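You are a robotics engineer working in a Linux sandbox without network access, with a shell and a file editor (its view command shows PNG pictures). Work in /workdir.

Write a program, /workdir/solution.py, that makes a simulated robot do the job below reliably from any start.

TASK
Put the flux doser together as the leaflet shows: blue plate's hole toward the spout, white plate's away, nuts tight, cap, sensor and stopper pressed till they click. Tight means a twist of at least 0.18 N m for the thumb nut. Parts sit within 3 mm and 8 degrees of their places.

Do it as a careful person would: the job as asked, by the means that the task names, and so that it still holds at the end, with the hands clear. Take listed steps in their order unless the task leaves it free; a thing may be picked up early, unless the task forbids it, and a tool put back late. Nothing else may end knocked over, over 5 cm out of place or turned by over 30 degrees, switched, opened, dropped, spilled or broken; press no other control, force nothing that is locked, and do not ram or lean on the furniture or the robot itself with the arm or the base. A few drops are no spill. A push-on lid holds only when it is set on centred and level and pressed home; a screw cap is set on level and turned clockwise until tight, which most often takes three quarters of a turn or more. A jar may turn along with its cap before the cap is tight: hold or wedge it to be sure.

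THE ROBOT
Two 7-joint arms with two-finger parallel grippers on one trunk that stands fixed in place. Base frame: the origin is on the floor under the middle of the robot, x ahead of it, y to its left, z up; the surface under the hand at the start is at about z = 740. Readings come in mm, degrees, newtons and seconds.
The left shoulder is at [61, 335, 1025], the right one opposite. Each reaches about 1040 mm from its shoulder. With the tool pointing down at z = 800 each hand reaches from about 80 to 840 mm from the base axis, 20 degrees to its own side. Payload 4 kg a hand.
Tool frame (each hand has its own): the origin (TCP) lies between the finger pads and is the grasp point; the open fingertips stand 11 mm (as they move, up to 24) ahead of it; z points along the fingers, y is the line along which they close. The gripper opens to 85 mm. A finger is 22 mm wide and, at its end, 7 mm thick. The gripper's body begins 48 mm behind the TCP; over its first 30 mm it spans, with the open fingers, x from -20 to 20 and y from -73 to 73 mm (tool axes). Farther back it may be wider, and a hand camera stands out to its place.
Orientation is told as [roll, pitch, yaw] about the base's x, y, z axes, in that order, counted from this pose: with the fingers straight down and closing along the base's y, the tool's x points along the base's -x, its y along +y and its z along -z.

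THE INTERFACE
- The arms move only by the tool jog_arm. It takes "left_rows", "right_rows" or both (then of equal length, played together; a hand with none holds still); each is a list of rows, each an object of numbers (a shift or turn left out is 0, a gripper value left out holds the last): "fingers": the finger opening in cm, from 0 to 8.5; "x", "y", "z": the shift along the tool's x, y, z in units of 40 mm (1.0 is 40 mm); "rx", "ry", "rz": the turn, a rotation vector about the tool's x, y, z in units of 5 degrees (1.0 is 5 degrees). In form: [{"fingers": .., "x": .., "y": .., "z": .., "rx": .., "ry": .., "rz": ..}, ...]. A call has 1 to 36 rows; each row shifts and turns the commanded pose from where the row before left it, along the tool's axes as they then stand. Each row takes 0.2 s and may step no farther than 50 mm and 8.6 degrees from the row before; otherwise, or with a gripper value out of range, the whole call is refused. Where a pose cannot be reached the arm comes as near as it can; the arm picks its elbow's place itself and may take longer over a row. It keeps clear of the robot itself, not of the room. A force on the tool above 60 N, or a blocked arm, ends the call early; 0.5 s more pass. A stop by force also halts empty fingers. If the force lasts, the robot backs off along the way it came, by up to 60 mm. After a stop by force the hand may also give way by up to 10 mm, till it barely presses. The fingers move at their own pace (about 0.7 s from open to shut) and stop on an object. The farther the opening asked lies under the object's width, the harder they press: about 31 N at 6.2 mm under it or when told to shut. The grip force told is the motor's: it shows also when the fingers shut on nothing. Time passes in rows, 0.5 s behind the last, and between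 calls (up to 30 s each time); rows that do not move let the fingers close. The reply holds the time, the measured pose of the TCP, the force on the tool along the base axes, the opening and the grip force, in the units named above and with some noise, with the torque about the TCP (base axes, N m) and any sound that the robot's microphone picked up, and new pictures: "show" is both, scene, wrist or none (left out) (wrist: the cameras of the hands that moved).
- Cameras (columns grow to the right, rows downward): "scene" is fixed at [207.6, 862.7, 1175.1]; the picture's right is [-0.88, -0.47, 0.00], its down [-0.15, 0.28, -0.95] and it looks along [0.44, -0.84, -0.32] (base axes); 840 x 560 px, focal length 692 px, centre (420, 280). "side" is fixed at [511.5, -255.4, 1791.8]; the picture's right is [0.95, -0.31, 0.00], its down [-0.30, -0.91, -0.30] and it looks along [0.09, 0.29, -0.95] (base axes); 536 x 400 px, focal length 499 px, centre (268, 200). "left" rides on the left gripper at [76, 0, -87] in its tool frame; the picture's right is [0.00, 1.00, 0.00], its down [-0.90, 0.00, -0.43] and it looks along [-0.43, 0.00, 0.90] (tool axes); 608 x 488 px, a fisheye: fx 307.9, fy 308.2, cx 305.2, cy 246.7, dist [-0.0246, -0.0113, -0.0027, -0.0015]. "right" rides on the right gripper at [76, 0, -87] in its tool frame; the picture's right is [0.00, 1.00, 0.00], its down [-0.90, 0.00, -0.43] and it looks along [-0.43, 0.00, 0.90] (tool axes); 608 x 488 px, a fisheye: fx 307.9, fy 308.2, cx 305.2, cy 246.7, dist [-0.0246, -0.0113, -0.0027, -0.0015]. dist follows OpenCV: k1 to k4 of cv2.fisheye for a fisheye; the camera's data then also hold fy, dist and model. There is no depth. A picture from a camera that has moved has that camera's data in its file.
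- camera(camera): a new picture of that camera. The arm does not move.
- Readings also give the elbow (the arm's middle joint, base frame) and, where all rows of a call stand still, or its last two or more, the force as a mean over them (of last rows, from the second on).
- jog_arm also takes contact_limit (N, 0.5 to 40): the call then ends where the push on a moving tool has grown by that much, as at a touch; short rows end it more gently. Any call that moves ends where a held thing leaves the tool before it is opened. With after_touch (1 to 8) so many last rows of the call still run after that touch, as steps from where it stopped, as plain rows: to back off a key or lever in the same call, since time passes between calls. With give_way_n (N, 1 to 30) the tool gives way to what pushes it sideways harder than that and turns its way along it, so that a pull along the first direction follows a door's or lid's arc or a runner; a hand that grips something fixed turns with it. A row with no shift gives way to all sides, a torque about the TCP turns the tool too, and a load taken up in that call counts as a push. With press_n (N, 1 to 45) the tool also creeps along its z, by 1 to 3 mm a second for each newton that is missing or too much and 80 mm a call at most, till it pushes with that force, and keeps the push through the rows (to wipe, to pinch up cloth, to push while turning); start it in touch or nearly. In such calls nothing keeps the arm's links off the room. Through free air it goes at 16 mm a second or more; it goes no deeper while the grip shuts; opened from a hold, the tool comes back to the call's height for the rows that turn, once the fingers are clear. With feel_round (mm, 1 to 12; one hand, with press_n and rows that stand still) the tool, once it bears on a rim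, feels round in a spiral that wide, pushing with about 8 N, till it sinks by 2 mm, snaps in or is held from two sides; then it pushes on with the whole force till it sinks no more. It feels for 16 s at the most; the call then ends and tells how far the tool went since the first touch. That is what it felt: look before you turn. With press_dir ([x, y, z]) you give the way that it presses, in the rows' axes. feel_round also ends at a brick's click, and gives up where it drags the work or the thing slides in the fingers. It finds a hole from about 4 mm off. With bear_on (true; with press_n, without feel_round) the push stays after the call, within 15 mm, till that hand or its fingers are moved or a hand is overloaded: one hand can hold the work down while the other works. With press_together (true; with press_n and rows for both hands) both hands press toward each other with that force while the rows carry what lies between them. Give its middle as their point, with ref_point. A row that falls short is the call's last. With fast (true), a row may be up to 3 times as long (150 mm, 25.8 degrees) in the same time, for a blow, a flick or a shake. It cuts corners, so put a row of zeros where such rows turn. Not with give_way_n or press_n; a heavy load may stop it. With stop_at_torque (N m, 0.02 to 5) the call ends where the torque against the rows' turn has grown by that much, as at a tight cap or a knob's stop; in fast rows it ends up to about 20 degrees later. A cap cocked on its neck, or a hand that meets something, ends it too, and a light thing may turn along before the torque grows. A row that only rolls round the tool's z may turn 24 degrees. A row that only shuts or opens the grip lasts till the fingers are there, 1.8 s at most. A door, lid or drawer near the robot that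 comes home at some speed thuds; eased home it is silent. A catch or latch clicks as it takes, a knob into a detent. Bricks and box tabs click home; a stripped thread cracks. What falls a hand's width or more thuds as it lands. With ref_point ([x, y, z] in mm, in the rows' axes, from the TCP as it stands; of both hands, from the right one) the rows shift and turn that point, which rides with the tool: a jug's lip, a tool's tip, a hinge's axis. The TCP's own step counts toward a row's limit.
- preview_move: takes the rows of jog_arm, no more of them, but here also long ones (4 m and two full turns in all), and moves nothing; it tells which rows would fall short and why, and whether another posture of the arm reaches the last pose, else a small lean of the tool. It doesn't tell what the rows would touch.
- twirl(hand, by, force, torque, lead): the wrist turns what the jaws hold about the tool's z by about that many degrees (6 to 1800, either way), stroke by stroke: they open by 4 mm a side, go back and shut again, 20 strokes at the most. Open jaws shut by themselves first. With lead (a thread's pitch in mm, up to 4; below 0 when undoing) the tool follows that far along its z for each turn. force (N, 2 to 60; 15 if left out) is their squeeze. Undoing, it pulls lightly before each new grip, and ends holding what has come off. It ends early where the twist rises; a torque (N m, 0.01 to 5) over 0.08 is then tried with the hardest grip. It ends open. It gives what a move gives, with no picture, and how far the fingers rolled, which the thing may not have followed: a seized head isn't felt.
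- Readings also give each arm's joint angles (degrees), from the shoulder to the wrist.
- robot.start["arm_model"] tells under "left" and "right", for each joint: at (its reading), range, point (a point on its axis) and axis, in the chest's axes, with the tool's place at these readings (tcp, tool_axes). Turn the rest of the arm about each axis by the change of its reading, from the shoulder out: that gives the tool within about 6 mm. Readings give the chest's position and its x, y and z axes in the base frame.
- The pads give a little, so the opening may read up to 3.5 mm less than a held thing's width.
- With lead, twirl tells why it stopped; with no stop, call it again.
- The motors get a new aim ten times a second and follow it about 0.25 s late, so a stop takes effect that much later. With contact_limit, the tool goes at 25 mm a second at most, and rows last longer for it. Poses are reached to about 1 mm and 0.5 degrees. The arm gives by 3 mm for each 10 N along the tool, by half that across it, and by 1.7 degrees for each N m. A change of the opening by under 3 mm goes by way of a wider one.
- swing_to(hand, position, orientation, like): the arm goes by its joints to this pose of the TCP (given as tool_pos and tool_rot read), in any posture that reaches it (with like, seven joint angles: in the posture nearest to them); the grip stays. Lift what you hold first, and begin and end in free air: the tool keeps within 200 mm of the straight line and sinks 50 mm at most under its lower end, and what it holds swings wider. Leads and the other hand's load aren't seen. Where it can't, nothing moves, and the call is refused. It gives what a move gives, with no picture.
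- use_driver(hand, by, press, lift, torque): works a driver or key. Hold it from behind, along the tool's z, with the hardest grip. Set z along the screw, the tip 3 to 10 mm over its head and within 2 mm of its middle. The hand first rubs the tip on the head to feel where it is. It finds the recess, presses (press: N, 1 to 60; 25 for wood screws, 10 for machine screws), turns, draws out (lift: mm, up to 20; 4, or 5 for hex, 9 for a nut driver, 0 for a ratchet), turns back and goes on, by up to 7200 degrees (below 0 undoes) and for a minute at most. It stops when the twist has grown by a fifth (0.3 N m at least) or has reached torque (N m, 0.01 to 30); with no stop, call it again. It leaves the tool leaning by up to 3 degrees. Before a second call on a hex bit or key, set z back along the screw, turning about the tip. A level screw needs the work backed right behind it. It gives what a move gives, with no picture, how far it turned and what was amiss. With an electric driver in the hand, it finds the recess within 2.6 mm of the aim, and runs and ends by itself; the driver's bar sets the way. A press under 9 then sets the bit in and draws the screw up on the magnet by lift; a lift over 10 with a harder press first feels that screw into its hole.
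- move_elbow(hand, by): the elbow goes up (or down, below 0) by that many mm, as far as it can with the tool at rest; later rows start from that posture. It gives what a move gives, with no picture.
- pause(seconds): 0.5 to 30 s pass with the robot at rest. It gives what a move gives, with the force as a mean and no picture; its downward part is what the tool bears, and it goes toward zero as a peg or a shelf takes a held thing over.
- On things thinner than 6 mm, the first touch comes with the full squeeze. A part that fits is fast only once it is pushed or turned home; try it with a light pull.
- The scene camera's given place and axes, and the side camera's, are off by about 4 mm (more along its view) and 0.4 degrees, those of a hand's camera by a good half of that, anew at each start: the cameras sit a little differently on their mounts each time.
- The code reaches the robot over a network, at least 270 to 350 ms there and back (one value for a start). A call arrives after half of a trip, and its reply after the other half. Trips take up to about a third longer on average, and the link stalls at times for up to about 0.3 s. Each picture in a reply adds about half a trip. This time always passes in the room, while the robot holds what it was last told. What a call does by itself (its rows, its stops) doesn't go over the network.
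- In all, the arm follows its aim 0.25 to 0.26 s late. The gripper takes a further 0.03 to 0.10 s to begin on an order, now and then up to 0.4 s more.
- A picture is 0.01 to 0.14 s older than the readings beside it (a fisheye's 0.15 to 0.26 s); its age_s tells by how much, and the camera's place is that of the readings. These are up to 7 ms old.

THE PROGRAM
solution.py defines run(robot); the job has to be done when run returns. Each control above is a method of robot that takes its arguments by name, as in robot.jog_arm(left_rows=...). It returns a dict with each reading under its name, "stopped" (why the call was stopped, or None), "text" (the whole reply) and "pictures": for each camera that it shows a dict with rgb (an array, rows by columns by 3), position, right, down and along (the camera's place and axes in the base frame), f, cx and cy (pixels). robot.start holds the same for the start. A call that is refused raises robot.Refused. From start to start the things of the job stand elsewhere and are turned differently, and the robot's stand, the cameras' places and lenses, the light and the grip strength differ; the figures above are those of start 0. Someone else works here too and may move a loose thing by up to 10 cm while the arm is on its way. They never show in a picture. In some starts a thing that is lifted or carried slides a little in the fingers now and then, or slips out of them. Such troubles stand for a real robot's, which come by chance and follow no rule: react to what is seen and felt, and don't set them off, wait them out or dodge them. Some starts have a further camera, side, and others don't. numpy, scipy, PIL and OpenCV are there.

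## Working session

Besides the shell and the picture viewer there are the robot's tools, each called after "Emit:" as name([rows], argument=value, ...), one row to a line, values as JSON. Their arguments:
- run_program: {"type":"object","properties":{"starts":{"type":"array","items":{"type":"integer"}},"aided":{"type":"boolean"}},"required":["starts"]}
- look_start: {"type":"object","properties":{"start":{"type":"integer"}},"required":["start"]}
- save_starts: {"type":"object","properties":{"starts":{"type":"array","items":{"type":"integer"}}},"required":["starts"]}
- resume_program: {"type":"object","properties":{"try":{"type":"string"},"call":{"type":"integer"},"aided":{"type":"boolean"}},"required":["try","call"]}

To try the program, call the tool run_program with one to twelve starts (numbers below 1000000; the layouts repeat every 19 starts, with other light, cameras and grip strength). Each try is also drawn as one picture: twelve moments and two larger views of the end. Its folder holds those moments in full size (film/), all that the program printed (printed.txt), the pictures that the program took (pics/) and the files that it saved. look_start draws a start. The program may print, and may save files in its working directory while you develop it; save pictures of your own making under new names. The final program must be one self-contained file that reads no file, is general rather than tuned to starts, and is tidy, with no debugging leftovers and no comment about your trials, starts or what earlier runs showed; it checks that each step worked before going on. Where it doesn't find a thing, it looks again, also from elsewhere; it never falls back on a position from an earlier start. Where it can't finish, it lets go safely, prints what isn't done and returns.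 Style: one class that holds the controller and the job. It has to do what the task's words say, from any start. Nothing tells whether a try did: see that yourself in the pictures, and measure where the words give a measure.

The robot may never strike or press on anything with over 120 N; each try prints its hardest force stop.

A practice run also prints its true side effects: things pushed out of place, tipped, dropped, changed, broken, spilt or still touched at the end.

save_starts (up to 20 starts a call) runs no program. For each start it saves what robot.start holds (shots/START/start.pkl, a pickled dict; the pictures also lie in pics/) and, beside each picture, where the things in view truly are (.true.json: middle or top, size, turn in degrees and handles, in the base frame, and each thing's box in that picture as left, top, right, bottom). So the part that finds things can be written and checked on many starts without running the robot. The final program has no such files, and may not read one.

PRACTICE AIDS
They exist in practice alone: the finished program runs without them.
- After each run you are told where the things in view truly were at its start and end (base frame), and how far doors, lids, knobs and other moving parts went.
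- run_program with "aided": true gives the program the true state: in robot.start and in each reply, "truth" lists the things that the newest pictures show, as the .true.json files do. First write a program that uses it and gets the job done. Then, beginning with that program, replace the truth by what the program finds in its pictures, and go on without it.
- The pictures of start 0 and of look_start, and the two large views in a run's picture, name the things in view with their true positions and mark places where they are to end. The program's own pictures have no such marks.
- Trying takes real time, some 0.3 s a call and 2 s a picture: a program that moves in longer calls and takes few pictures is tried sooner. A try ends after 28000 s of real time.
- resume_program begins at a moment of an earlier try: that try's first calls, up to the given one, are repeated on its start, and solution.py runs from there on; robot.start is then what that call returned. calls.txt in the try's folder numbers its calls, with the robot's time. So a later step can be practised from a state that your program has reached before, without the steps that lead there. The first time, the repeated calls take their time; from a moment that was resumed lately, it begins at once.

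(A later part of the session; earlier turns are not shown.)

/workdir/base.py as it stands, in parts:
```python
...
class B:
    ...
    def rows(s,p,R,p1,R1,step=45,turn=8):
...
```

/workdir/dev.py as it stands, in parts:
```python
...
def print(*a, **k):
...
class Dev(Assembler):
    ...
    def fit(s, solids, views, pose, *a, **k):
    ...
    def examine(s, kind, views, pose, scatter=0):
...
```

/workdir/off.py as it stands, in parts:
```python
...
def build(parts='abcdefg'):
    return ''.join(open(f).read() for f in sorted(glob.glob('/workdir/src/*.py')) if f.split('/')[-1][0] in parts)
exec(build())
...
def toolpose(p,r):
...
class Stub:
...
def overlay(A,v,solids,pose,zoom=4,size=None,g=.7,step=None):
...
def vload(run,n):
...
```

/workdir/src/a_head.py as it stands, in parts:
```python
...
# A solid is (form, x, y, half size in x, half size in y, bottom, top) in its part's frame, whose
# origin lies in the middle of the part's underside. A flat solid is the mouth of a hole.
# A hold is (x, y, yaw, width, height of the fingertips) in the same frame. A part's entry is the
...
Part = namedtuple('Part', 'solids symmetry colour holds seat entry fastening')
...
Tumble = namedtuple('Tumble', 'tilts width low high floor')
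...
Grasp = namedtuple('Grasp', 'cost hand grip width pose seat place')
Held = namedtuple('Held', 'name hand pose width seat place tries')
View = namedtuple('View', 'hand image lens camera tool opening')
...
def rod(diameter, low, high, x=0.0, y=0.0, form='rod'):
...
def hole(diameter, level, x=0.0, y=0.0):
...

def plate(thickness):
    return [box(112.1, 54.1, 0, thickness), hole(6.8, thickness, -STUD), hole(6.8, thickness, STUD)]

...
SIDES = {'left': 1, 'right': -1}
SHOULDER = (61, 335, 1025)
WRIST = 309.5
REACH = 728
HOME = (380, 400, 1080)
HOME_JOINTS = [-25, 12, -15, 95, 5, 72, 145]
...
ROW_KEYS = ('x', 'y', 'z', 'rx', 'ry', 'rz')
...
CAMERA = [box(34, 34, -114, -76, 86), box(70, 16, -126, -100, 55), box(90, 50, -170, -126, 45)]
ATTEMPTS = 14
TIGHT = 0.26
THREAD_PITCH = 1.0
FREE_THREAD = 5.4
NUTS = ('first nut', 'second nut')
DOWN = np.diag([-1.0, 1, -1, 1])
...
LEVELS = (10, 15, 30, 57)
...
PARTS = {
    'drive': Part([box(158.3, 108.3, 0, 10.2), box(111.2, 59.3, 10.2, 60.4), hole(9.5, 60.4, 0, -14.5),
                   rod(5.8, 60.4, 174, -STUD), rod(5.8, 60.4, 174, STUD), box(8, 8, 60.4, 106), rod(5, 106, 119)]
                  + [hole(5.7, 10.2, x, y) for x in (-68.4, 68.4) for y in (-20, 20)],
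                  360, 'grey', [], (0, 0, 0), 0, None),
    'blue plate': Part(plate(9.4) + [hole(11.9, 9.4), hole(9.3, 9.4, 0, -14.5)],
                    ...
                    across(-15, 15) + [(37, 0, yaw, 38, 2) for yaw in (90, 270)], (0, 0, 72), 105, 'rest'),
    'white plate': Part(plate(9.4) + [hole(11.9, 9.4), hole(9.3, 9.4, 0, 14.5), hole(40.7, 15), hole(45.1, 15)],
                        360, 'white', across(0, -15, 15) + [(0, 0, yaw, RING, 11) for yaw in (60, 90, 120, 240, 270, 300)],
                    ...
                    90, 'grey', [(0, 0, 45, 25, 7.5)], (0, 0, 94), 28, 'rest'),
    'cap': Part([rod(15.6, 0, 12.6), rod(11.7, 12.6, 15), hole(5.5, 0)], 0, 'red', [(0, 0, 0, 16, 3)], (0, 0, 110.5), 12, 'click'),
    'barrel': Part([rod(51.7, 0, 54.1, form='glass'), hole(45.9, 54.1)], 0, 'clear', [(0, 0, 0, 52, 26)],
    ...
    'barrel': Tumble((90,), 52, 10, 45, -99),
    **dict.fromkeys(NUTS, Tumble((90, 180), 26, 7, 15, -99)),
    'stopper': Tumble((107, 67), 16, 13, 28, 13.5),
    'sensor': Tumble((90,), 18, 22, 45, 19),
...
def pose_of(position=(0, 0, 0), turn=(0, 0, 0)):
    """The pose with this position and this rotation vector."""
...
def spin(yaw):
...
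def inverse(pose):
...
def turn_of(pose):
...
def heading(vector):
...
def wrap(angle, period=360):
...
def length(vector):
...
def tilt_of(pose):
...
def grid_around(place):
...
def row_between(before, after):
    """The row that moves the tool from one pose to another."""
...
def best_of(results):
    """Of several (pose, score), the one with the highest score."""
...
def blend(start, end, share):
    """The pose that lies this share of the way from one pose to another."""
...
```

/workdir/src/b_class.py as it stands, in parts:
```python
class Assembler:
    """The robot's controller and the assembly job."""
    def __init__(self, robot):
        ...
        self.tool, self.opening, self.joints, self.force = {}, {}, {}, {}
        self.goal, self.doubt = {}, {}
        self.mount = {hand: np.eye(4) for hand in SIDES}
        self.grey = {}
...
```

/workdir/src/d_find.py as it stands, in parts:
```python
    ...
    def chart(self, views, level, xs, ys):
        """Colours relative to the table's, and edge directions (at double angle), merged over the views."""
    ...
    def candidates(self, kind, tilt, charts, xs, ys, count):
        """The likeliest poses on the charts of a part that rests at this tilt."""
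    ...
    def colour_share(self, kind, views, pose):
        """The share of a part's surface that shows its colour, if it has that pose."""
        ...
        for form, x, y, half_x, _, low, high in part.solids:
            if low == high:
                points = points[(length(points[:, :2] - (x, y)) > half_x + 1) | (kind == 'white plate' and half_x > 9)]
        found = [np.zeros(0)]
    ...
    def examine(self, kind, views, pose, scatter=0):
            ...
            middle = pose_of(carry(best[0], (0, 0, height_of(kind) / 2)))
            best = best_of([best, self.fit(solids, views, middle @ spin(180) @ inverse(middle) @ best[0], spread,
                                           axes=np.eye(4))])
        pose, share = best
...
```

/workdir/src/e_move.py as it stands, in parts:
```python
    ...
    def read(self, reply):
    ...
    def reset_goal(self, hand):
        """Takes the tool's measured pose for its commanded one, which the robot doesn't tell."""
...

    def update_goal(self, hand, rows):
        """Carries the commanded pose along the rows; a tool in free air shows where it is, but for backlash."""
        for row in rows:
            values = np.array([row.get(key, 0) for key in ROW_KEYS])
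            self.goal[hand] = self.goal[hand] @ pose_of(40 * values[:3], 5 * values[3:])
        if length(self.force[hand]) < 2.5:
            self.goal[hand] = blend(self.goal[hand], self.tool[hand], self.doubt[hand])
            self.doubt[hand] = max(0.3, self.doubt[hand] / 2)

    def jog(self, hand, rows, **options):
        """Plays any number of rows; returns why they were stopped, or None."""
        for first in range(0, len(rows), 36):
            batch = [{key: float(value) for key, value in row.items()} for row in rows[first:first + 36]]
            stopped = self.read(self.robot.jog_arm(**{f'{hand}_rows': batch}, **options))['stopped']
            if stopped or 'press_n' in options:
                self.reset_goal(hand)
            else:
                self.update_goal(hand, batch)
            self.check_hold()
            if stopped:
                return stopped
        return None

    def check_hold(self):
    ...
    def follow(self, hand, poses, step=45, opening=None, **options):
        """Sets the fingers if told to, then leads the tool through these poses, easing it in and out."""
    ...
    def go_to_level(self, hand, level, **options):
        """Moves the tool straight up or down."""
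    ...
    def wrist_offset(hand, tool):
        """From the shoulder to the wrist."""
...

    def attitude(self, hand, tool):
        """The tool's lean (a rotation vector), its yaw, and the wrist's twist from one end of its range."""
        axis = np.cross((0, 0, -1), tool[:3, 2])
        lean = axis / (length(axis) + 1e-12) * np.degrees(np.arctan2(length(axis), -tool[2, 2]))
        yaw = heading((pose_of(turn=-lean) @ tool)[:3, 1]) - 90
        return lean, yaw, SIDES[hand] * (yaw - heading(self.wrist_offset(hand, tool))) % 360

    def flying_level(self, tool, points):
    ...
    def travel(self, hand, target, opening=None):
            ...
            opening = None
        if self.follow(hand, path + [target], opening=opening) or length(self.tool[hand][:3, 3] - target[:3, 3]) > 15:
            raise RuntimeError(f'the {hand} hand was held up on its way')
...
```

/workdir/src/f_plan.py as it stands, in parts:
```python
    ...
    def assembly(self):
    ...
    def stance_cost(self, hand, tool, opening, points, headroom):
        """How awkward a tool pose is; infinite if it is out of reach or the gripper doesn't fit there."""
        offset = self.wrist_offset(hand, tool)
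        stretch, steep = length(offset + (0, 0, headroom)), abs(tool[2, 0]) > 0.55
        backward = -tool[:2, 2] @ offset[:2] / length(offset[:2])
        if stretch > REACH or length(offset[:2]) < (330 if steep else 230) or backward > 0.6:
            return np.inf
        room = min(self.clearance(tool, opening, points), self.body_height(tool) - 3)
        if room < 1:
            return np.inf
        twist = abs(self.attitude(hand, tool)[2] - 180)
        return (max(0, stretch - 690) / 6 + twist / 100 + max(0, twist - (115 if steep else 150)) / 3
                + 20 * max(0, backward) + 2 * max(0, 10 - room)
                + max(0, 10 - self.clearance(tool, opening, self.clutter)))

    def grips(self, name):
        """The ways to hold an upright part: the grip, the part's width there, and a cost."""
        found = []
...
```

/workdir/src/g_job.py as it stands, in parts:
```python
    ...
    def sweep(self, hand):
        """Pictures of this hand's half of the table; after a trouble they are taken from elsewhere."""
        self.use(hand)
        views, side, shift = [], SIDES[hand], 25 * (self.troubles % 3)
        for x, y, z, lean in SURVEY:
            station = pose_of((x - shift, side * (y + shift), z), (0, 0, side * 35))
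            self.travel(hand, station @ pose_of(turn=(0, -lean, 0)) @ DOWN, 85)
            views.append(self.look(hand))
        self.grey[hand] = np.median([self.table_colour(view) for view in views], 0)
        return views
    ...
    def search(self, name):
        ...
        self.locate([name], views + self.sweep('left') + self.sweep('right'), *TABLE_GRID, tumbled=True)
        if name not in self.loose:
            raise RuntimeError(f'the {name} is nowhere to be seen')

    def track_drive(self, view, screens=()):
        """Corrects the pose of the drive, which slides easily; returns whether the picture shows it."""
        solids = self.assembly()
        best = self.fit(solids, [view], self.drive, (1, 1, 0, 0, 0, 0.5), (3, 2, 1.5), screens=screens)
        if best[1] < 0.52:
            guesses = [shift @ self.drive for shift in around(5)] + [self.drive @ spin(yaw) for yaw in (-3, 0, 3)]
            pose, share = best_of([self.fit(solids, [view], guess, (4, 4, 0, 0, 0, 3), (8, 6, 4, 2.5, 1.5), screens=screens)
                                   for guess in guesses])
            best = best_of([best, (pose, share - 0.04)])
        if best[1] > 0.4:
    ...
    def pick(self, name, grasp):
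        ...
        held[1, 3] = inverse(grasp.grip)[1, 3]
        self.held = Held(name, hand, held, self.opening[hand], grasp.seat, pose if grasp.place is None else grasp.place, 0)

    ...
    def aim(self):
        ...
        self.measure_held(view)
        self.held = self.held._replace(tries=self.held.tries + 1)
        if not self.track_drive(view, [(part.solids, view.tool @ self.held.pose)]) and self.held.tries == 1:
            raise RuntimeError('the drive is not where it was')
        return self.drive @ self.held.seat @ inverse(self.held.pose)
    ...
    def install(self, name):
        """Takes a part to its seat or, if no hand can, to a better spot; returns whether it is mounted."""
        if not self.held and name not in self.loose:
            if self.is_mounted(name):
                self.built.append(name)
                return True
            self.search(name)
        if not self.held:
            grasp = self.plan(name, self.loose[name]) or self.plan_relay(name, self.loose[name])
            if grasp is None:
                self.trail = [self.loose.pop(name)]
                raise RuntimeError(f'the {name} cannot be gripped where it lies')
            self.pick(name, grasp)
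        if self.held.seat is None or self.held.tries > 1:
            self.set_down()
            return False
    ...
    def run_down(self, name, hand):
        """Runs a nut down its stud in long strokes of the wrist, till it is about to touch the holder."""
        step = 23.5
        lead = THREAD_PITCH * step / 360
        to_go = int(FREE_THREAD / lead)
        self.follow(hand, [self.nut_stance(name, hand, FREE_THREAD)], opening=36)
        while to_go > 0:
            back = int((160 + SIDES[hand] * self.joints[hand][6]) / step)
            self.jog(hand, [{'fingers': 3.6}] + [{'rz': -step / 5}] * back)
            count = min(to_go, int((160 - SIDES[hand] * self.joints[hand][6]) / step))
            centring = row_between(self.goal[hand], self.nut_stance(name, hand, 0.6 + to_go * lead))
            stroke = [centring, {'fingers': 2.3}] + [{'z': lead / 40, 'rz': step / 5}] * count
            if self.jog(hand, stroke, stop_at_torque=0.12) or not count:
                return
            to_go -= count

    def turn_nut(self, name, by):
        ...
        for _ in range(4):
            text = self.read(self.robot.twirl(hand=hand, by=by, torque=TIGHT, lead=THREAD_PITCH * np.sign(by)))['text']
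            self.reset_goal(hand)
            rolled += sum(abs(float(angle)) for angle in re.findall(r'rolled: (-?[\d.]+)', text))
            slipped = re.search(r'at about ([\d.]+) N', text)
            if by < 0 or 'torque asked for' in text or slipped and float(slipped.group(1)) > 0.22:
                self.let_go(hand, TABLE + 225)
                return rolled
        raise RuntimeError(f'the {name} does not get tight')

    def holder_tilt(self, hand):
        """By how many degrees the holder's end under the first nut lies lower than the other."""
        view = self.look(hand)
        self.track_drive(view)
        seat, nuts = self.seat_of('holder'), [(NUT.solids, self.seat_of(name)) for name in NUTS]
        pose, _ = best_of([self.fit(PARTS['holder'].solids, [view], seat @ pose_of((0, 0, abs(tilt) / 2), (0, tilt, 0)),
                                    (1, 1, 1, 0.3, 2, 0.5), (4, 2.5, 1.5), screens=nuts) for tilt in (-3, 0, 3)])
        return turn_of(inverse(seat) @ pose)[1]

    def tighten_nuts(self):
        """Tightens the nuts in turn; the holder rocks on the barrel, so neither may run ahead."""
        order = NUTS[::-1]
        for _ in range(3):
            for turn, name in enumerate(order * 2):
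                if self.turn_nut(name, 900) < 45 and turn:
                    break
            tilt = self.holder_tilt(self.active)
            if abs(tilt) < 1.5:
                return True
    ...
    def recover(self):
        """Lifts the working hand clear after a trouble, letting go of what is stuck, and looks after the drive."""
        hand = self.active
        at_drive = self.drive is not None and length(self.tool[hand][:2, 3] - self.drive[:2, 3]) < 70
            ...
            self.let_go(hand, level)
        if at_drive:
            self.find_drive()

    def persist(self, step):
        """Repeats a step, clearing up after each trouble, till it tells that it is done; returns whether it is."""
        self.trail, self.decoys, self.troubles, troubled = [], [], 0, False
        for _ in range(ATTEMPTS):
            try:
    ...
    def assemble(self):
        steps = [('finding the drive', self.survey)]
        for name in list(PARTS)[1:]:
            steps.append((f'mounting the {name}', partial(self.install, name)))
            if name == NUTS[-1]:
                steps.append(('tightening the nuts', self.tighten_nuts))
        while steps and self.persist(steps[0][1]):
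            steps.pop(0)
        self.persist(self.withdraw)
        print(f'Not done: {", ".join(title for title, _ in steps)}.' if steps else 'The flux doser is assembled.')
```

```bash
cd /workdir && cp -r src src_014 && python3 - <<'E'
import re
def sub(f,a,b,n=1):
    p='/workdir/src/'+f; s=open(p).read()
    assert s.count(a)==n,(f,a,s.count(a))
    open(p,'w').write(s.replace(a,b))
# head
sub('a_head.py',"Held = namedtuple('Held', 'name hand pose width seat place tries')","Held = namedtuple('Held', 'name hand pose width seat place')")
sub('a_head.py',"""def plate(thickness):""","""def seam(diameter, level):
    return rod(diameter, level, level, form='seam')


def plate(thickness):""")
sub('a_head.py',"A flat solid is the mouth of a hole.","A flat solid is a seam or the mouth of a hole.")
sub('a_head.py',"hole(40.7, 15), hole(45.1, 15)]","seam(40.7, 15), seam(45.1, 15)]")
sub('a_head.py',"""    'cap': Part([rod(15.6, 0, 12.6), rod(11.7, 12.6, 15), hole(5.5, 0)], 0, 'red', [(0, 0, 0, 16, 3)], (0, 0, 110.5), 12, 'click'),""",
"""    'cap': Part([rod(15.6, 0, 12.6), rod(11.7, 12.6, 15), hole(5.5, 0), seam(15.6, 10.3)], 0, 'red',
                [(0, 0, 0, 16, 3)], (0, 0, 110.5), 12, 'click'),""")
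sub('a_head.py',"WRIST = 309.5\n","UPPER_ARM, FOREARM, WRIST = 420.8, 314.3, 309.5\n")
sub('a_head.py',"Tumble((90, 180), 26, 7, 15, -99)","Tumble((47, 90, 180), 26, 7, 15, -99)")
sub('a_head.py',"Tumble((107, 67), 16, 13, 28, 13.5)","Tumble((108,), 26, 9, 13, -99)")
sub('d_find.py',"""            if low == high:
                points = points[(length(points[:, :2] - (x, y)) > half_x + 1) | (kind == 'white plate' and half_x > 9)]""",
"""            if low == high and form != 'seam':
                points = points[length(points[:, :2] - (x, y)) > half_x + 1]""")
sub('d_find.py',"""            best = best_of([best, self.fit(solids, views, middle @ spin(180) @ inverse(middle) @ best[0], spread,
                                           axes=np.eye(4))])""",
"""            guesses = [middle @ spin(yaw) @ inverse(middle) @ best[0] for yaw in (90, 180, 270)]
            best = best_of([best] + [self.fit(solids, views, guess, spread, axes=np.eye(4)) for guess in guesses])""")
sub('b_class.py',"        self.goal, self.doubt = {}, {}\n","        self.goal, self.doubt, self.fell_short = {}, {}, set()\n")
# moving
sub('e_move.py','''    def update_goal(self, hand, rows):
        """Carries the commanded pose along the rows; a tool in free air shows where it is, but for backlash."""
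        for row in rows:
            values = np.array([row.get(key, 0) for key in ROW_KEYS])
            self.goal[hand] = self.goal[hand] @ pose_of(40 * values[:3], 5 * values[3:])
        if length(self.force[hand]) < 2.5:
            self.goal[hand] = blend(self.goal[hand], self.tool[hand], self.doubt[hand])
            self.doubt[hand] = max(0.3, self.doubt[hand] / 2)

    def jog(self, hand, rows, **options):
        """Plays any number of rows; returns why they were stopped, or None."""
        for first in range(0, len(rows), 36):
            batch = [{key: float(value) for key, value in row.items()} for row in rows[first:first + 36]]
            stopped = self.read(self.robot.jog_arm(**{f'{hand}_rows': batch}, **options))['stopped']
            if stopped or 'press_n' in options:
                self.reset_goal(hand)
            else:
                self.update_goal(hand, batch)
            self.check_hold()
            if stopped:
                return stopped
        return None
''','''    def is_at(self, hand, pose):
        miss = inverse(self.tool[hand]) @ pose
        return length(miss[:3, 3]) < 9 and length(turn_of(miss)) < 4

    def update_goal(self, hand, rows):
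        """Carries the commanded pose along the rows; returns whether the tool has followed them."""
        for row in rows:
            values = np.array([row.get(key, 0) for key in ROW_KEYS])
            self.goal[hand] = self.goal[hand] @ pose_of(40 * values[:3], 5 * values[3:])
        if not self.is_at(hand, self.goal[hand]):
            self.fell_short.add(hand)
            return False
        if length(self.force[hand]) < 2.5:
            # A tool in free air shows the commanded pose, but for backlash.
            self.goal[hand] = blend(self.goal[hand], self.tool[hand], self.doubt[hand])
            self.doubt[hand] = max(0.3, self.doubt[hand] / 2)
        return True

    def jog(self, hand, rows, **options):
        """Plays any number of rows, as far as the arm follows; returns what touch stopped them, or None."""
        for first in range(0, len(rows), 36):
            batch = [{key: float(value) for key, value in row.items()} for row in rows[first:first + 36]]
            stopped = self.read(self.robot.jog_arm(**{f'{hand}_rows': batch}, **options))['stopped']
            followed = not stopped and 'press_n' not in options and self.update_goal(hand, batch)
            if not followed:
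                self.reset_goal(hand)
            self.check_hold()
            if not followed:
                return stopped
        return None
''')
sub('e_move.py','''    def attitude(self, hand, tool):
        """The tool's lean (a rotation vector), its yaw, and the wrist's twist from one end of its range."""
        axis = np.cross((0, 0, -1), tool[:3, 2])
        lean = axis / (length(axis) + 1e-12) * np.degrees(np.arctan2(length(axis), -tool[2, 2]))
        yaw = heading((pose_of(turn=-lean) @ tool)[:3, 1]) - 90
        return lean, yaw, SIDES[hand] * (yaw - heading(self.wrist_offset(hand, tool))) % 360
''','''    def wrist_angles(self, hand, tool):
        """The wrist's swing and bend, and its twist from one end of its range, with the elbow up."""
        offset = self.wrist_offset(hand, tool)
        span = length(offset)
        corner = np.arccos(np.clip((FOREARM ** 2 + span ** 2 - UPPER_ARM ** 2) / (2 * FOREARM * span), -1, 1))
        forearm = Rotation.from_euler('ZY', (np.radians(heading(offset)), np.arccos(offset[2] / span) + corner))
        local = forearm.as_matrix().T @ tool[:3, :3]
        return heading(local[:, 2]), tilt_of(local), SIDES[hand] * (heading(local[2]) + 180) % 360

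    def attitude(self, hand, tool):
        """The tool's lean (a rotation vector), its yaw, and that yaw counted like the wrist's twist."""
        axis = np.cross((0, 0, -1), tool[:3, 2])
        lean = axis / (length(axis) + 1e-12) * np.degrees(np.arctan2(length(axis), -tool[2, 2]))
        yaw = heading((pose_of(turn=-lean) @ tool)[:3, 1]) - 90
        swing, _, twist = self.wrist_angles(hand, tool)
        twist = twist if abs(swing) < 110 else 180
        return lean, yaw, twist + wrap(SIDES[hand] * (yaw - heading(self.wrist_offset(hand, tool))) - twist)
''')
sub('e_move.py','''        if self.follow(hand, path + [target], opening=opening) or length(self.tool[hand][:3, 3] - target[:3, 3]) > 15:''',
'''        if self.follow(hand, path + [target], opening=opening) or not self.is_at(hand, target):''')
sub('e_move.py','''        self.reset_goal(hand)

    def park(self, hand):
        """Takes a hand out of the other's way and gives its arm the usual posture."""
        home = pose_of(np.multiply(HOME, (1, SIDES[hand], 1)), (0, 0, SIDES[hand] * 45)) @ DOWN
        if length(self.tool[hand][:3, 3] - home[:3, 3]) > 20:
            self.travel(hand, home)
        if np.abs(np.subtract(self.joints[hand], HOME_JOINTS)).max() > 30:
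            self.swing_home(hand)

    def use(self, hand):
        """Makes room for this hand."""
        for other in SIDES:
            if other != hand or abs(self.joints[hand][2]) > 65:
                self.park(other)
        self.active = hand
''','''        self.reset_goal(hand)
        self.fell_short.discard(hand)
        self.check_hold()

    def is_cramped(self, hand):
        _, _, elbow, _, swing, bend, _ = self.joints[hand]
        return hand in self.fell_short or abs(elbow) > 65 or abs(swing) > 120 or bend < -5

    def park(self, hand):
        """Takes a hand out of the other's way and gives its arm the usual posture."""
        home = pose_of(np.multiply(HOME, (1, SIDES[hand], 1)), (0, 0, SIDES[hand] * 45)) @ DOWN
        if self.is_cramped(hand):
            self.go_to_level(hand, HOME[2] - 30)
        elif not self.is_at(hand, home):
            self.travel(hand, home)
        if self.is_cramped(hand) or np.abs(np.subtract(self.joints[hand], HOME_JOINTS)).max() > 30:
            self.swing_home(hand)

    def use(self, hand):
        """Makes room for this hand, and eases its arm."""
        for other in sorted(SIDES, key=lambda other: other == hand):
            if other != hand or self.is_cramped(hand):
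                self.park(other)
        self.active = hand
''')
sub('f_plan.py','''        offset = self.wrist_offset(hand, tool)
        stretch, steep = length(offset + (0, 0, headroom)), abs(tool[2, 0]) > 0.55
        backward = -tool[:2, 2] @ offset[:2] / length(offset[:2])
        if stretch > REACH or length(offset[:2]) < (330 if steep else 230) or backward > 0.6:
            return np.inf
        room = min(self.clearance(tool, opening, points), self.body_height(tool) - 3)
        if room < 1:
            return np.inf
        twist = abs(self.attitude(hand, tool)[2] - 180)
        return (max(0, stretch - 690) / 6 + twist / 100 + max(0, twist - (115 if steep else 150)) / 3
                + 20 * max(0, backward) + 2 * max(0, 10 - room)
                + max(0, 10 - self.clearance(tool, opening, self.clutter)))
''','''        offset = self.wrist_offset(hand, tool)
        stretch, steep = length(offset + (0, 0, headroom)), abs(tool[2, 0]) > 0.55
        if stretch > REACH or length(offset[:2]) < (330 if steep else 250):
            return np.inf
        swing, bend, twist = self.wrist_angles(hand, tool)
        if abs(swing) > 100 or not 25 * steep < bend < 105:
            return np.inf
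        room = min(self.clearance(tool, opening, points), self.body_height(tool) - 3)
        if room < 1:
            return np.inf
        twist = abs(twist - 180)
        return (max(0, stretch - 690) / 6 + twist / 100 + max(0, twist - (125 if steep else 150)) / 3
                + max(0, abs(swing) - 65) / 3 + max(0, bend - 90, 15 - bend) / 2 + 2 * max(0, 10 - room)
                + max(0, 10 - self.clearance(tool, opening, self.clutter)))
''')
# job
sub('g_job.py','''        """Corrects the pose of the drive, which slides easily; returns whether the picture shows it."""
        solids = self.assembly()
''','''        """Corrects the pose of the drive, which slides easily; returns False if the picture shows it gone."""
        solids = self.assembly()
        match = self.match_edges(view, solids, self.drive, 3, screens)
        if match is None or len(match[0]) < 100:
            return bool(screens)
''')
sub('g_job.py',"pose if grasp.place is None else grasp.place, 0)","pose if grasp.place is None else grasp.place)")
sub('g_job.py','''        self.held = self.held._replace(tries=self.held.tries + 1)
        if not self.track_drive(view, [(part.solids, view.tool @ self.held.pose)]) and self.held.tries == 1:
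''','''        if not self.track_drive(view, [(part.solids, view.tool @ self.held.pose)]) and self.troubles < 2:
''')
sub('g_job.py','''        if not self.held and name not in self.loose:
            if self.is_mounted(name):
                self.built.append(name)
                return True
            self.search(name)
        if not self.held:
            grasp = self.plan(name, self.loose[name]) or self.plan_relay(name, self.loose[name])
            if grasp is None:
                self.trail = [self.loose.pop(name)]
                raise RuntimeError(f'the {name} cannot be gripped where it lies')
            self.pick(name, grasp)
        if self.held.seat is None or self.held.tries > 1:
''','''        if name not in self.loose:
            if self.is_mounted(name):
                self.built.append(name)
                return True
            self.search(name)
        grasp = self.plan(name, self.loose[name]) or self.plan_relay(name, self.loose[name])
        if grasp is None:
            self.trail = [self.loose.pop(name)]
            raise RuntimeError(f'the {name} cannot be gripped where it lies')
        self.pick(name, grasp)
        if grasp.seat is None:
''')
sub('g_job.py','''        step = 23.5
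        lead = THREAD_PITCH * step / 360
        to_go = int(FREE_THREAD / lead)
        self.follow(hand, [self.nut_stance(name, hand, FREE_THREAD)], opening=36)
        while to_go > 0:
            back = int((160 + SIDES[hand] * self.joints[hand][6]) / step)
            self.jog(hand, [{'fingers': 3.6}] + [{'rz': -step / 5}] * back)
            count = min(to_go, int((160 - SIDES[hand] * self.joints[hand][6]) / step))
            centring = row_between(self.goal[hand], self.nut_stance(name, hand, 0.6 + to_go * lead))
            stroke = [centring, {'fingers': 2.3}] + [{'z': lead / 40, 'rz': step / 5}] * count
            if self.jog(hand, stroke, stop_at_torque=0.12) or not count:
                return
            to_go -= count
''','''        step, to_go = 23.5, FREE_THREAD
        lead = THREAD_PITCH * step / 360
        self.follow(hand, [self.nut_stance(name, hand, to_go)], opening=36)
        for _ in range(11):
            back = int((160 + SIDES[hand] * self.joints[hand][6]) / step)
            self.jog(hand, [{'fingers': 3.6}] + [{'rz': -step / 5}] * back)
            count = min(round(to_go / lead), int((160 - SIDES[hand] * self.joints[hand][6]) / step))
            centring = row_between(self.goal[hand], self.nut_stance(name, hand, 0.6 + to_go))
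            before = heading(self.tool[hand][:, 0])
            self.jog(hand, [centring, {'fingers': 2.3}] + [{'z': lead / 40, 'rz': step / 5}] * count, stop_at_torque=0.22)
            to_go -= THREAD_PITCH * (wrap(before - heading(self.tool[hand][:, 0]) - 160) + 160) / 360
            if to_go < 2 * lead:
                return
''')
sub('g_job.py','''            text = self.read(self.robot.twirl(hand=hand, by=by, torque=TIGHT, lead=THREAD_PITCH * np.sign(by)))['text']
''','''            text = self.read(self.robot.twirl(hand=hand, by=by, torque=TIGHT if by > 0 else 2 * TIGHT,
                                              lead=THREAD_PITCH * np.sign(by)))['text']
''')
sub('g_job.py',"if abs(tilt) < 1.5:","if abs(tilt) < 1.1:")
sub('g_job.py','''        """Lifts the working hand clear after a trouble, letting go of what is stuck, and looks after the drive."""
''','''        """Frees the working hand after a trouble, letting go of what is stuck, and looks after the drive."""
''')
sub('g_job.py','''        if at_drive:
            self.find_drive()

    def persist(self, step):''','''        self.use(hand)
        if self.held:
            self.set_down()
        if self.drive is not None:
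            self.find_drive()

    def persist(self, step, attempts):''')
sub('g_job.py',"for _ in range(ATTEMPTS):","for _ in range(attempts):")
sub('g_job.py','''        steps = [('finding the drive', self.survey)]
        for name in list(PARTS)[1:]:
            steps.append((f'mounting the {name}', partial(self.install, name)))
            if name == NUTS[-1]:
                steps.append(('tightening the nuts', self.tighten_nuts))
        while steps and self.persist(steps[0][1]):
            steps.pop(0)
        self.persist(self.withdraw)
        print(f'Not done: {", ".join(title for title, _ in steps)}.' if steps else 'The flux doser is assembled.')
''','''        steps = [('finding the drive', self.survey, 4)]
        for name in list(PARTS)[1:]:
            steps.append((f'mounting the {name}', partial(self.install, name), 12))
            if name == NUTS[-1]:
                steps.append(('tightening the nuts', self.tighten_nuts, 3))
        while steps and self.persist(*steps[0][1:]):
            steps.pop(0)
        self.persist(self.withdraw, 4)
        print(f'Not done: {", ".join(step[0] for step in steps)}.' if steps else 'The flux doser is assembled.')
''')
sub('a_head.py',"ATTEMPTS = 14\n","")
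E
cat t2.py t13.py t14.py
```

```text
from off import *
import sys
xs,ys=TABLE_GRID
for n in map(int,sys.argv[1:]):
    A,V,P=calibrated(n); t0=time.time()
    vs=[v for t,v in V if t!='drive']
    mount=A.mount; A.mount={h:np.eye(4) for h in SIDES}
    ex=A.examine; log={}
    def examine(k,v,p,s=0):
        r=ex(k,v,p,s); log.setdefault(k,[]).append(r[1]); return r
    A.examine=examine
    charts=A.locate(['drive','white plate'],vs,xs,ys,least=.2)
    A.drive=A.loose.pop('drive'); A.map_clutter(charts[10],xs,ys); nl=len(A.leaflet)
    A.mount=mount; log.pop('white plate'); vs=[v for t,v in V]
    A.drive=ex('drive',vs,A.drive,4)[0]
    A.map_clutter(A.locate(list(PARTS)[1:],vs,xs,ys)[10],xs,ys); first={k:max(l) for k,l in log.items()}
    print('leaf',nl//30,len(A.leaflet)//30,end=' ')
    P['second nut']=P['first nut']
    out=[]
    for k in PARTS:
        p=A.drive if k=='drive' else A.loose.get(k)
        e=99 if p is None else min(length(p[:2,3]-t[:2,3]) for t in P[k])
        ok=e<3 and any(length(p[:2,3]-t[:2,3])<3 and (not PARTS[k].symmetry or abs(wrap(turn_of(inverse(t)@p)[2],PARTS[k].symmetry))<3) for t in P[k])
        if not ok or first.get(k,0)<.55: out.append('%s %s%.2f e%.1f'%(k[:4],'' if ok else 'MISS ',first.get(k,0),e))
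    t1=time.time()
    pickle.dump({k:v for k,v in A.__dict__.items() if k not in('robot','examine')},open(f'/tmp/state{n}.pkl','wb'))
    pl=[]
    for k in list(PARTS)[1:]:
        if k not in A.loose: continue
        g=A.plan(k,A.loose[k])
        if g is None:
            r=A.plan_relay(k,A.loose[k])
            pl.append('%s:%s'%(k[:4],'RELAY %s%d w%d lean%d %s'%(r.hand[0],r.cost,r.width,np.degrees(np.arccos(-r.grip[2,2]))+.5,r.place[:2,3].astype(int)) if r else 'NONE'))
        elif g.cost>25: pl.append('%s:%s%d'%(k[:4],g.hand[0],g.cost))
        A.built.append(k);del A.loose[k]
    print(n,', '.join(out),'|',', '.join(pl),int(t1-t0),int(time.time()-t1),flush=True)
from off import *
import sys,collections
rng=np.random.default_rng(int(sys.argv[1])); N=collections.Counter(); F=collections.Counter(); t0=time.time()
for n in map(int,sys.argv[2:]):
    S=pickle.load(open(f'/tmp/state{n}.pkl','rb')); A=Assembler(Stub(n)); A.__dict__.update({k:S[k] for k in('drive','loose','clutter','leaflet','mount','grey')})
    L=A.leaflet[A.leaflet[:,2]<741]
    for k in list(PARTS)[1:]:
        p0=A.loose[k]; others=cKDTree(np.vstack([A.known_points(k),L,A.clutter])[:,:2]); done=0
        for i in range(200):
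            p=pose_of((*rng.uniform(-1,1,2)*(70 if i%2 else 10),0))@p0@spin(rng.uniform(0,360))
            mine=carry(p,A.surface(PARTS[k].solids,4))[:,:2]
            if others.query(mine)[0].min()<13: continue
            near=L[np.abs(L[:,1]-p[1,3])<60]
            if len(near) and p[0,3]>near[:,0].min(): continue
            A.loose[k]=p; g=A.plan(k,p) or A.plan_relay(k,p); N[k]+=1; done+=1
            if g is None:
                F[k]+=1; o=A.wrist_offset(A.nearer_hand(p),p@DOWN)
                print(n,k,p[:2,3].astype(int),'r',int(length(o[:2])),'rel yaw',int(wrap(heading(p[:,0])-heading(o),180)),'picks',len(A.pick_options(k,p,A.grips(k))),'leaf',int(cKDTree(L[:,:2]).query(mine)[0].min()),flush=True)
            if done>=(8 if k in('blue plate','housing','white plate','holder') else 3): break
        A.built.append(k); del A.loose[k]
print({k:(F[k],N[k]) for k in N},int(time.time()-t0))
from off import *
import sys
rng=np.random.default_rng(1)
for n in map(int,sys.argv[1:]):
    S=pickle.load(open(f'/tmp/state{n}.pkl','rb')); A=Assembler(Stub(n)); A.__dict__.update({k:S[k] for k in('drive','loose','clutter','leaflet','mount','grey')})
    L=A.leaflet[A.leaflet[:,2]<741]
    for k in list(PARTS)[1:]:
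        p0=A.loose[k]; others=cKDTree(np.vstack([A.known_points(k),L,A.clutter])[:,:2])
        for tilt in TUMBLES[k].tilts if k in TUMBLES else ():
            for i in range(200):
                p=pose_of((*(p0[:2,3]+rng.uniform(-1,1,2)*50),0),(0,0,rng.uniform(0,360)))@A.rest_of(k,tilt)
                if others.query(carry(p,A.surface(PARTS[k].solids,4))[:,:2])[0].min()>8: break
            out=[];t0=time.time()
            o=A.wrist_offset(A.nearer_hand(p),p@DOWN); head='%d %s %d r%d ax%d:'%(n,k,tilt,length(o[:2]),wrap(heading(p[:,2])-heading(o)))
            for step in range(4):
                A.loose[k]=p
                if A.plan(k,p): out.append('ok'); break
                g=A.plan_relay(k,p)
                if g is None: out.append('NONE(%d)'%len(A.pick_options(k,p,A.turning_grips(k,round(tilt_of(p)),round(tilt_of(p)))))); break
                ln=lambda T:int(heading([-T[2,2],T[2,0]]))
                out.append('%s%d lean %d>%d tilt%d'%(g.hand[0],g.cost,ln(g.pose@g.grip),ln(g.place@g.grip),round(tilt_of(g.place)))); p=g.place
            print(head,' | '.join(out),'%.0fs'%(time.time()-t0),flush=True)
        A.built.append(k); del A.loose[k]
```

```bash
cd /workdir && export OMP_NUM_THREADS=1 OPENBLAS_NUM_THREADS=1; python3 - <<'E'
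from off import *
A=Assembler(Stub(0))
for h,p,r,q in (('left',(441.3,129.4,1114.2),(0,0,0),(8.9,89.6,144.2)),('right',(490.6,-234.1,1063.6),(0,0,0),(26.3,85.9,143.7)),('right',(404.9,227.6,810.1),(-.6,-35.4,-14.7),(22,58,79)),('left',(362.5,164.4,761.5),(0,60.1,-135.4),(39,38,-156)),('left',(568.8,78.4,763.7),(-.1,-52,29.8),(39,22,55)),('left',(380,400,1080),(0,0,45),(5,72,145))):
    T=toolpose(p,r); s,b,t=A.wrist_angles(h,T); print(h,np.round([s,b,180-t]),q,np.round(180-A.attitude(h,T)[2]))
E
(python3 t2.py 0 1 2 3 4 5 6 7 8 9 > o1.txt 2>&1 &  python3 t2.py 10 11 12 13 14 15 16 17 18 > o2.txt 2>&1; wait); cat o1.txt o2.txt
```

```text
left [  0.  89. 152.] (8.9, 89.6, 144.2) 152.0
right [ -0.  81. 167.] (26.3, 85.9, 143.7) 167.0
right [-40.  64.  71.] (22, 58, 79) 91.0
left [  62.   61. -178.] (39, 38, -156) -117.0
left [81. 52. 29.] (39, 22, 55) 98.0
left [ -0.  80. 147.] (5, 72, 145) 147.0
Traceback (most recent call last):
  File "/workdir/t2.py", line 5, in <module>
    A,V,P=calibrated(n); t0=time.time()
          ~~~~~~~~~~^^^
  File "/workdir/off.py", line 37, in calibrated
    A,V,P=setup(n)
          ~~~~~^^^
  File "/workdir/off.py", line 16, in setup
    A=Assembler(Stub(n)); shots,T=data(n)
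                                  ~~~~^^^
  File "/workdir/tools.py", line 35, in data
    return pickle.load(open(glob.glob(f'/workdir/runs/00[567]_start{n}/data.pkl')[0],'rb'))
                            ~~~~~~~~~~~~~~~~~~~~~~~~~~~~~~~~~~~~~~~~~~~~~~~~~~~~~^^^
IndexError: list index out of range
Traceback (most recent call last):
  File "/workdir/t2.py", line 5, in <module>
    A,V,P=calibrated(n); t0=time.time()
          ~~~~~~~~~~^^^
  File "/workdir/off.py", line 37, in calibrated
    A,V,P=setup(n)
          ~~~~~^^^
  File "/workdir/off.py", line 16, in setup
    A=Assembler(Stub(n)); shots,T=data(n)
                                  ~~~~^^^
  File "/workdir/tools.py", line 35, in data
    return pickle.load(open(glob.glob(f'/workdir/runs/00[567]_start{n}/data.pkl')[0],'rb'))
                            ~~~~~~~~~~~~~~~~~~~~~~~~~~~~~~~~~~~~~~~~~~~~~~~~~~~~~^^^
IndexError: list index out of range
```

```bash
cd /workdir && export OMP_NUM_THREADS=1 OPENBLAS_NUM_THREADS=1; (python3 t2.py $(seq 19 28) > o1.txt 2>&1 &  python3 t2.py $(seq 29 37) > o2.txt 2>&1; wait); cat o1.txt o2.txt
```

```text
leaf 90 83 19 driv 0.49 e1.1, stir 0.52 e0.6, cap 0.49 e1.2, sens 0.52 e0.1 | blue:RELAY l10 w54 lean8 [440 210], barr:RELAY r17 w52 lean16 [ 725 -225] 33 4
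leaf 150 150 20 driv 0.52 e0.7 | hous:RELAY l16 w38 lean8 [485 180] 32 3
leaf 61 52 21  |  22 2
leaf 118 116 22 driv 0.49 e0.9, barr 0.44 e0.3, sens 0.54 e0.4 | whit:RELAY l25 w46 lean16 [725 300] 27 3
leaf 120 129 23 driv 0.45 e0.6, barr 0.44 e0.4, sens 0.43 e1.0 |  30 2
leaf 77 75 24  |  25 2
leaf 73 80 25  | blue:l31, cap:RELAY l18 w16 lean16 [590 105], firs:RELAY r9 w26 lean8 [ 635 -240] 30 5
leaf 77 78 26 driv 0.55 e1.8, sens 0.53 e1.4 |  30 2
leaf 71 69 27 driv 0.45 e0.7, sens 0.54 e1.1 | whit:l38, cap:RELAY l17 w16 lean16 [725 300], seco:RELAY l10 w26 lean8 [725 195] 29 3
leaf 146 142 28 barr 0.54 e2.3, sens 0.51 e1.5 | whee:l30, whit:RELAY l3 w54 lean0 [590  75], stir:RELAY l0 w25 lean0 [590 105], firs:RELAY r18 w26 lean16 [ 635 -240] 26 3
leaf 133 138 29 driv 0.49 e0.4, barr 0.54 e0.9 | stir:RELAY l10 w25 lean8 [620  60] 30 4
leaf 125 117 30 driv 0.51 e1.0 | stop:r27 32 3
leaf 73 84 31 driv 0.53 e1.3, sens 0.46 e1.8 | whee:RELAY l16 w40 lean16 [590 255], whit:RELAY l16 w54 lean8 [725 165], firs:RELAY r16 w26 lean16 [ 545 -150] 27 4
leaf 107 102 32 driv 0.52 e1.4, whit 0.54 e1.7, cap 0.47 e1.8, barr 0.54 e0.4, stop 0.45 e0.9, sens 0.55 e1.5 | cap:RELAY l24 w16 lean24 [590 105], sens:RELAY r16 w18 lean16 [ 680 -180] 27 3
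leaf 53 53 33 barr 0.48 e1.0, sens 0.44 e0.3 | hous:RELAY l15 w54 lean8 [530 255], whit:RELAY l32 w46 lean24 [545 300], hold:RELAY r3 w54 lean0 [ 575 -120], stop:RELAY r3 w16 lean0 [ 590 -105] 23 4
leaf 74 78 34 sens 0.55 e0.7 |  21 2
leaf 71 71 35  | stir:RELAY l36 w25 lean32 [725 300], firs:RELAY r0 w26 lean0 [ 515 -180] 29 4
leaf 96 88 36 driv 0.47 e0.4 |  29 4
leaf 102 103 37  | cap:RELAY l32 w16 lean32 [710 300] 26 4
```

```bash
cd /workdir && export OMP_NUM_THREADS=1 OPENBLAS_NUM_THREADS=1; (timeout 550 python3 t14.py 19 22 25 28 31 > o1.txt 2>&1 & timeout 550 python3 t13.py 5 20 23 26 27 32 33 35 37 > o2.txt 2>&1; wait); grep -v "wheel\|barrel" o1.txt | sed 's/lean //g; s/second nut/n2/; s/first nut/n1/' | cut -c1-120; cat o2.txt
```

```text
19 stirrer 90 r278 ax136: l8 4>4 tilt90 | r37 -34>55 tilt0 | ok 5s
19 stirrer 180 r525 ax-156: r34 60>-29 tilt90 | l37 -34>55 tilt0 | ok 2s
19 cap 90 r110 ax-159: r51 54>-35 tilt0 | ok 1s
19 cap 180 r437 ax101: l43 -29>60 tilt90 | l52 -34>55 tilt0 | ok 3s
19 n1 47 r635 ax-47: l22 -17>29 tilt0 | ok 2s
19 n1 90 r804 ax9: l20 -14>28 tilt47 | l21 -17>29 tilt0 | ok 8s
19 n1 180 r565 ax-148: r47 54>-35 tilt90 | l20 -14>28 tilt47 | l21 -17>29 tilt0 | ok 16s
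19 n2 47 r758 ax-8: r30 -17>29 tilt0 | ok 1s
19 n2 90 r403 ax-105: r32 -14>28 tilt47 | r22 -17>29 tilt0 | ok 6s
19 n2 180 r594 ax-35: l47 54>-35 tilt90 | r21 -14>28 tilt47 | r22 -17>29 tilt0 | ok 14s
19 stopper 108 r322 ax118: l63 -43>65 tilt0 | ok 2s
19 sensor 90 r525 ax-59: l21 -24>65 tilt0 | ok 1s
22 stirrer 90 r695 ax-51: l50 -24>65 tilt0 | ok 0s
22 stirrer 180 r517 ax-103: l35 -40>50 tilt90 | l37 -34>55 tilt0 | ok 2s
22 cap 90 r844 ax-54: r9 5>5 tilt90 | r53 -34>55 tilt0 | ok 6s
22 cap 180 r715 ax-148: r46 -24>65 tilt90 | l53 -29>59 tilt0 | ok 6s
22 n1 47 r343 ax-64: l21 -17>29 tilt0 | ok 1s
22 n1 90 r161 ax98: l21 30>-12 tilt47 | l22 -17>29 tilt0 | ok 6s
22 n1 180 r366 ax-171: l47 60>-29 tilt90 | l21 -14>28 tilt47 | l22 -17>29 tilt0 | ok 10s
22 n2 47 r667 ax-36: r21 -17>29 tilt0 | ok 2s
22 n2 90 r390 ax-116: NONE(0) 2s
22 n2 180 r532 ax53: l46 60>-29 tilt90 | l21 -14>28 tilt47 | l22 -17>29 tilt0 | ok 12s
22 stopper 108 r682 ax-57: r55 -43>65 tilt0 | ok 2s
22 sensor 90 r403 ax76: r22 -24>65 tilt0 | ok 1s
25 stirrer 90 r380 ax141: l38 -29>59 tilt0 | ok 0s
25 stirrer 180 r651 ax140: l36 -40>50 tilt90 | l37 -34>55 tilt0 | ok 2s
25 cap 90 r542 ax148: l54 -29>59 tilt0 | ok 3s
25 cap 180 r830 ax-63: l43 60>-29 tilt90 | l53 -34>55 tilt0 | ok 5s
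25 n1 47 r669 ax-86: r35 8>55 tilt0 | ok 1s
25 n1 90 r662 ax94: l27 29>-12 tilt47 | r22 -17>29 tilt0 | ok 9s
25 n1 180 r740 ax142: r47 54>-35 tilt90 | l20 -14>28 tilt47 | l21 -17>29 tilt0 | ok 13s
25 n2 47 r448 ax91: l21 27>-19 tilt0 | ok 2s
25 n2 90 r565 ax57: r21 -14>28 tilt47 | r22 -17>29 tilt0 | ok 9s
25 n2 180 r496 ax-166: l46 60>-29 tilt90 | r21 -14>28 tilt47 | r22 -17>29 tilt0 | ok 16s
25 stopper 108 r889 ax30: r24 6>6 tilt108 | r55 -43>65 tilt0 | ok 1s
25 sensor 90 r750 ax64: r3 -5>-5 tilt90 | r22 -24>65 tilt0 | ok 4s
28 stirrer 90 r638 ax91: l37 -34>55 tilt0 | ok 0s
28 stirrer 180 r709 ax-82: r33 54>-35 tilt90 | l37 -34>55 tilt0 | ok 1s
28 cap 90 r625 ax65: l53 -34>55 tilt0 | ok 1s
28 cap 180 r634 ax0: l43 60>-29 tilt90 | l53 -34>55 tilt0 | ok 4s
28 n1 47 r955 ax-16: r30 12>59 tilt0 | ok 1s
28 n1 90 r574 ax114: NONE(0) 1s
28 n1 180 r752 ax5: r45 60>-29 tilt90 | r21 -14>28 tilt47 | r22 -17>29 tilt0 | ok 15s
28 n2 47 r614 ax74: r23 21>-25 tilt0 | ok 1s
28 n2 90 r760 ax51: r33 -14>28 tilt47 | r22 -12>35 tilt0 | ok 8s
28 n2 180 r632 ax111: r47 60>-29 tilt90 | r21 -14>28 tilt47 | r22 -17>29 tilt0 | ok 16s
28 stopper 108 r724 ax-39: r25 17>17 tilt108 | r54 -43>65 tilt0 | ok 3s
28 sensor 90 r372 ax-104: r22 -24>65 tilt0 | ok 1s
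31 stirrer 90 r438 ax132: l38 -34>55 tilt0 | ok 0s
31 stirrer 180 r643 ax-177: l36 -40>50 tilt90 | r38 -34>55 tilt0 | ok 1s
31 cap 90 r480 ax-117: l54 -29>59 tilt0 | ok 2s
31 cap 180 r723 ax-141: l40 60>-29 tilt90 | l50 59>-29 tilt0 | ok 2s
31 n1 47 r519 ax-161: r25 27>-19 tilt0 | ok 1s
31 n1 90 r675 ax-88: r21 29>-12 tilt47 | r22 -17>29 tilt0 | ok 7s
31 n1 180 r783 ax-12: r50 50>-40 tilt90 | r21 -14>28 tilt47 | r22 -17>29 tilt0 | ok 8s
31 n2 47 r756 ax24: r21 -17>29 tilt0 | ok 1s
31 n2 90 r877 ax23: r20 -14>28 tilt47 | r21 -17>29 tilt0 | ok 8s
31 n2 180 r544 ax54: l45 60>-29 tilt90 | r20 -14>28 tilt47 | r21 -17>29 tilt0 | ok 13s
31 stopper 108 r867 ax-15: r24 6>6 tilt108 | r55 -43>65 tilt0 | ok 1s
31 sensor 90 r840 ax0: l4 -10>-10 tilt90 | r21 -24>65 tilt0 | ok 4s
{'blue plate': (0, 64), 'wheel': (0, 24), 'housing': (0, 64), 'white plate': (0, 64), 'stirrer': (0, 24), 'cap': (0, 24), 'barrel': (0, 24), 'holder': (0, 64), 'first nut': (0, 24), 'second nut': (0, 24), 'stopper': (0, 24), 'sensor': (0, 24)} 121
```

```bash
cd /workdir && cat > t17.py <<'E'
from off import *
d='/workdir/runs/014_start57'
ims=[];vs=[]
for n in (76,78):
    A,v=vload(d,n); vs.append(v)
    p=pose_of((529.8,-224.8,740))
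    print(A.fit(PARTS['sensor'].solids,[v],p,(4,4,0,0,0,0))[1],A.colour_share('sensor',[v],p), A.eye(v)[:3,3])
    ims.append(overlay(A,v,PARTS['sensor'].solids,p,zoom=6,size=300,step=3))
    ims.append(cv2.resize(v.image,(374,300)))
print(A.examine('sensor',vs,p))
xs,ys=grid_around(p); charts={l:A.chart(vs,l,xs,ys) for l in LEVELS}
print(A.candidates('sensor',0,charts,xs,ys,3))
cv2.imwrite('pics/a.png',np.hstack(ims)[...,::-1])
E
export OMP_NUM_THREADS=1 OPENBLAS_NUM_THREADS=1; python3 t17.py
```

```text
0.5951842848826696 0.3515625 [ 500.61 -192.07 1051.  ]
0.6108402882580001 0.34375 [ 558.1  -257.33 1050.08]
(array([[   1.  ,    0.  ,    0.  ,  529.69],
       [   0.  ,    1.  ,    0.  , -224.9 ],
       [   0.  ,    0.  ,    1.  ,  740.  ],
       [   0.  ,    0.  ,    0.  ,    1.  ]]), np.float64(0.4684046429457181))
[]
```

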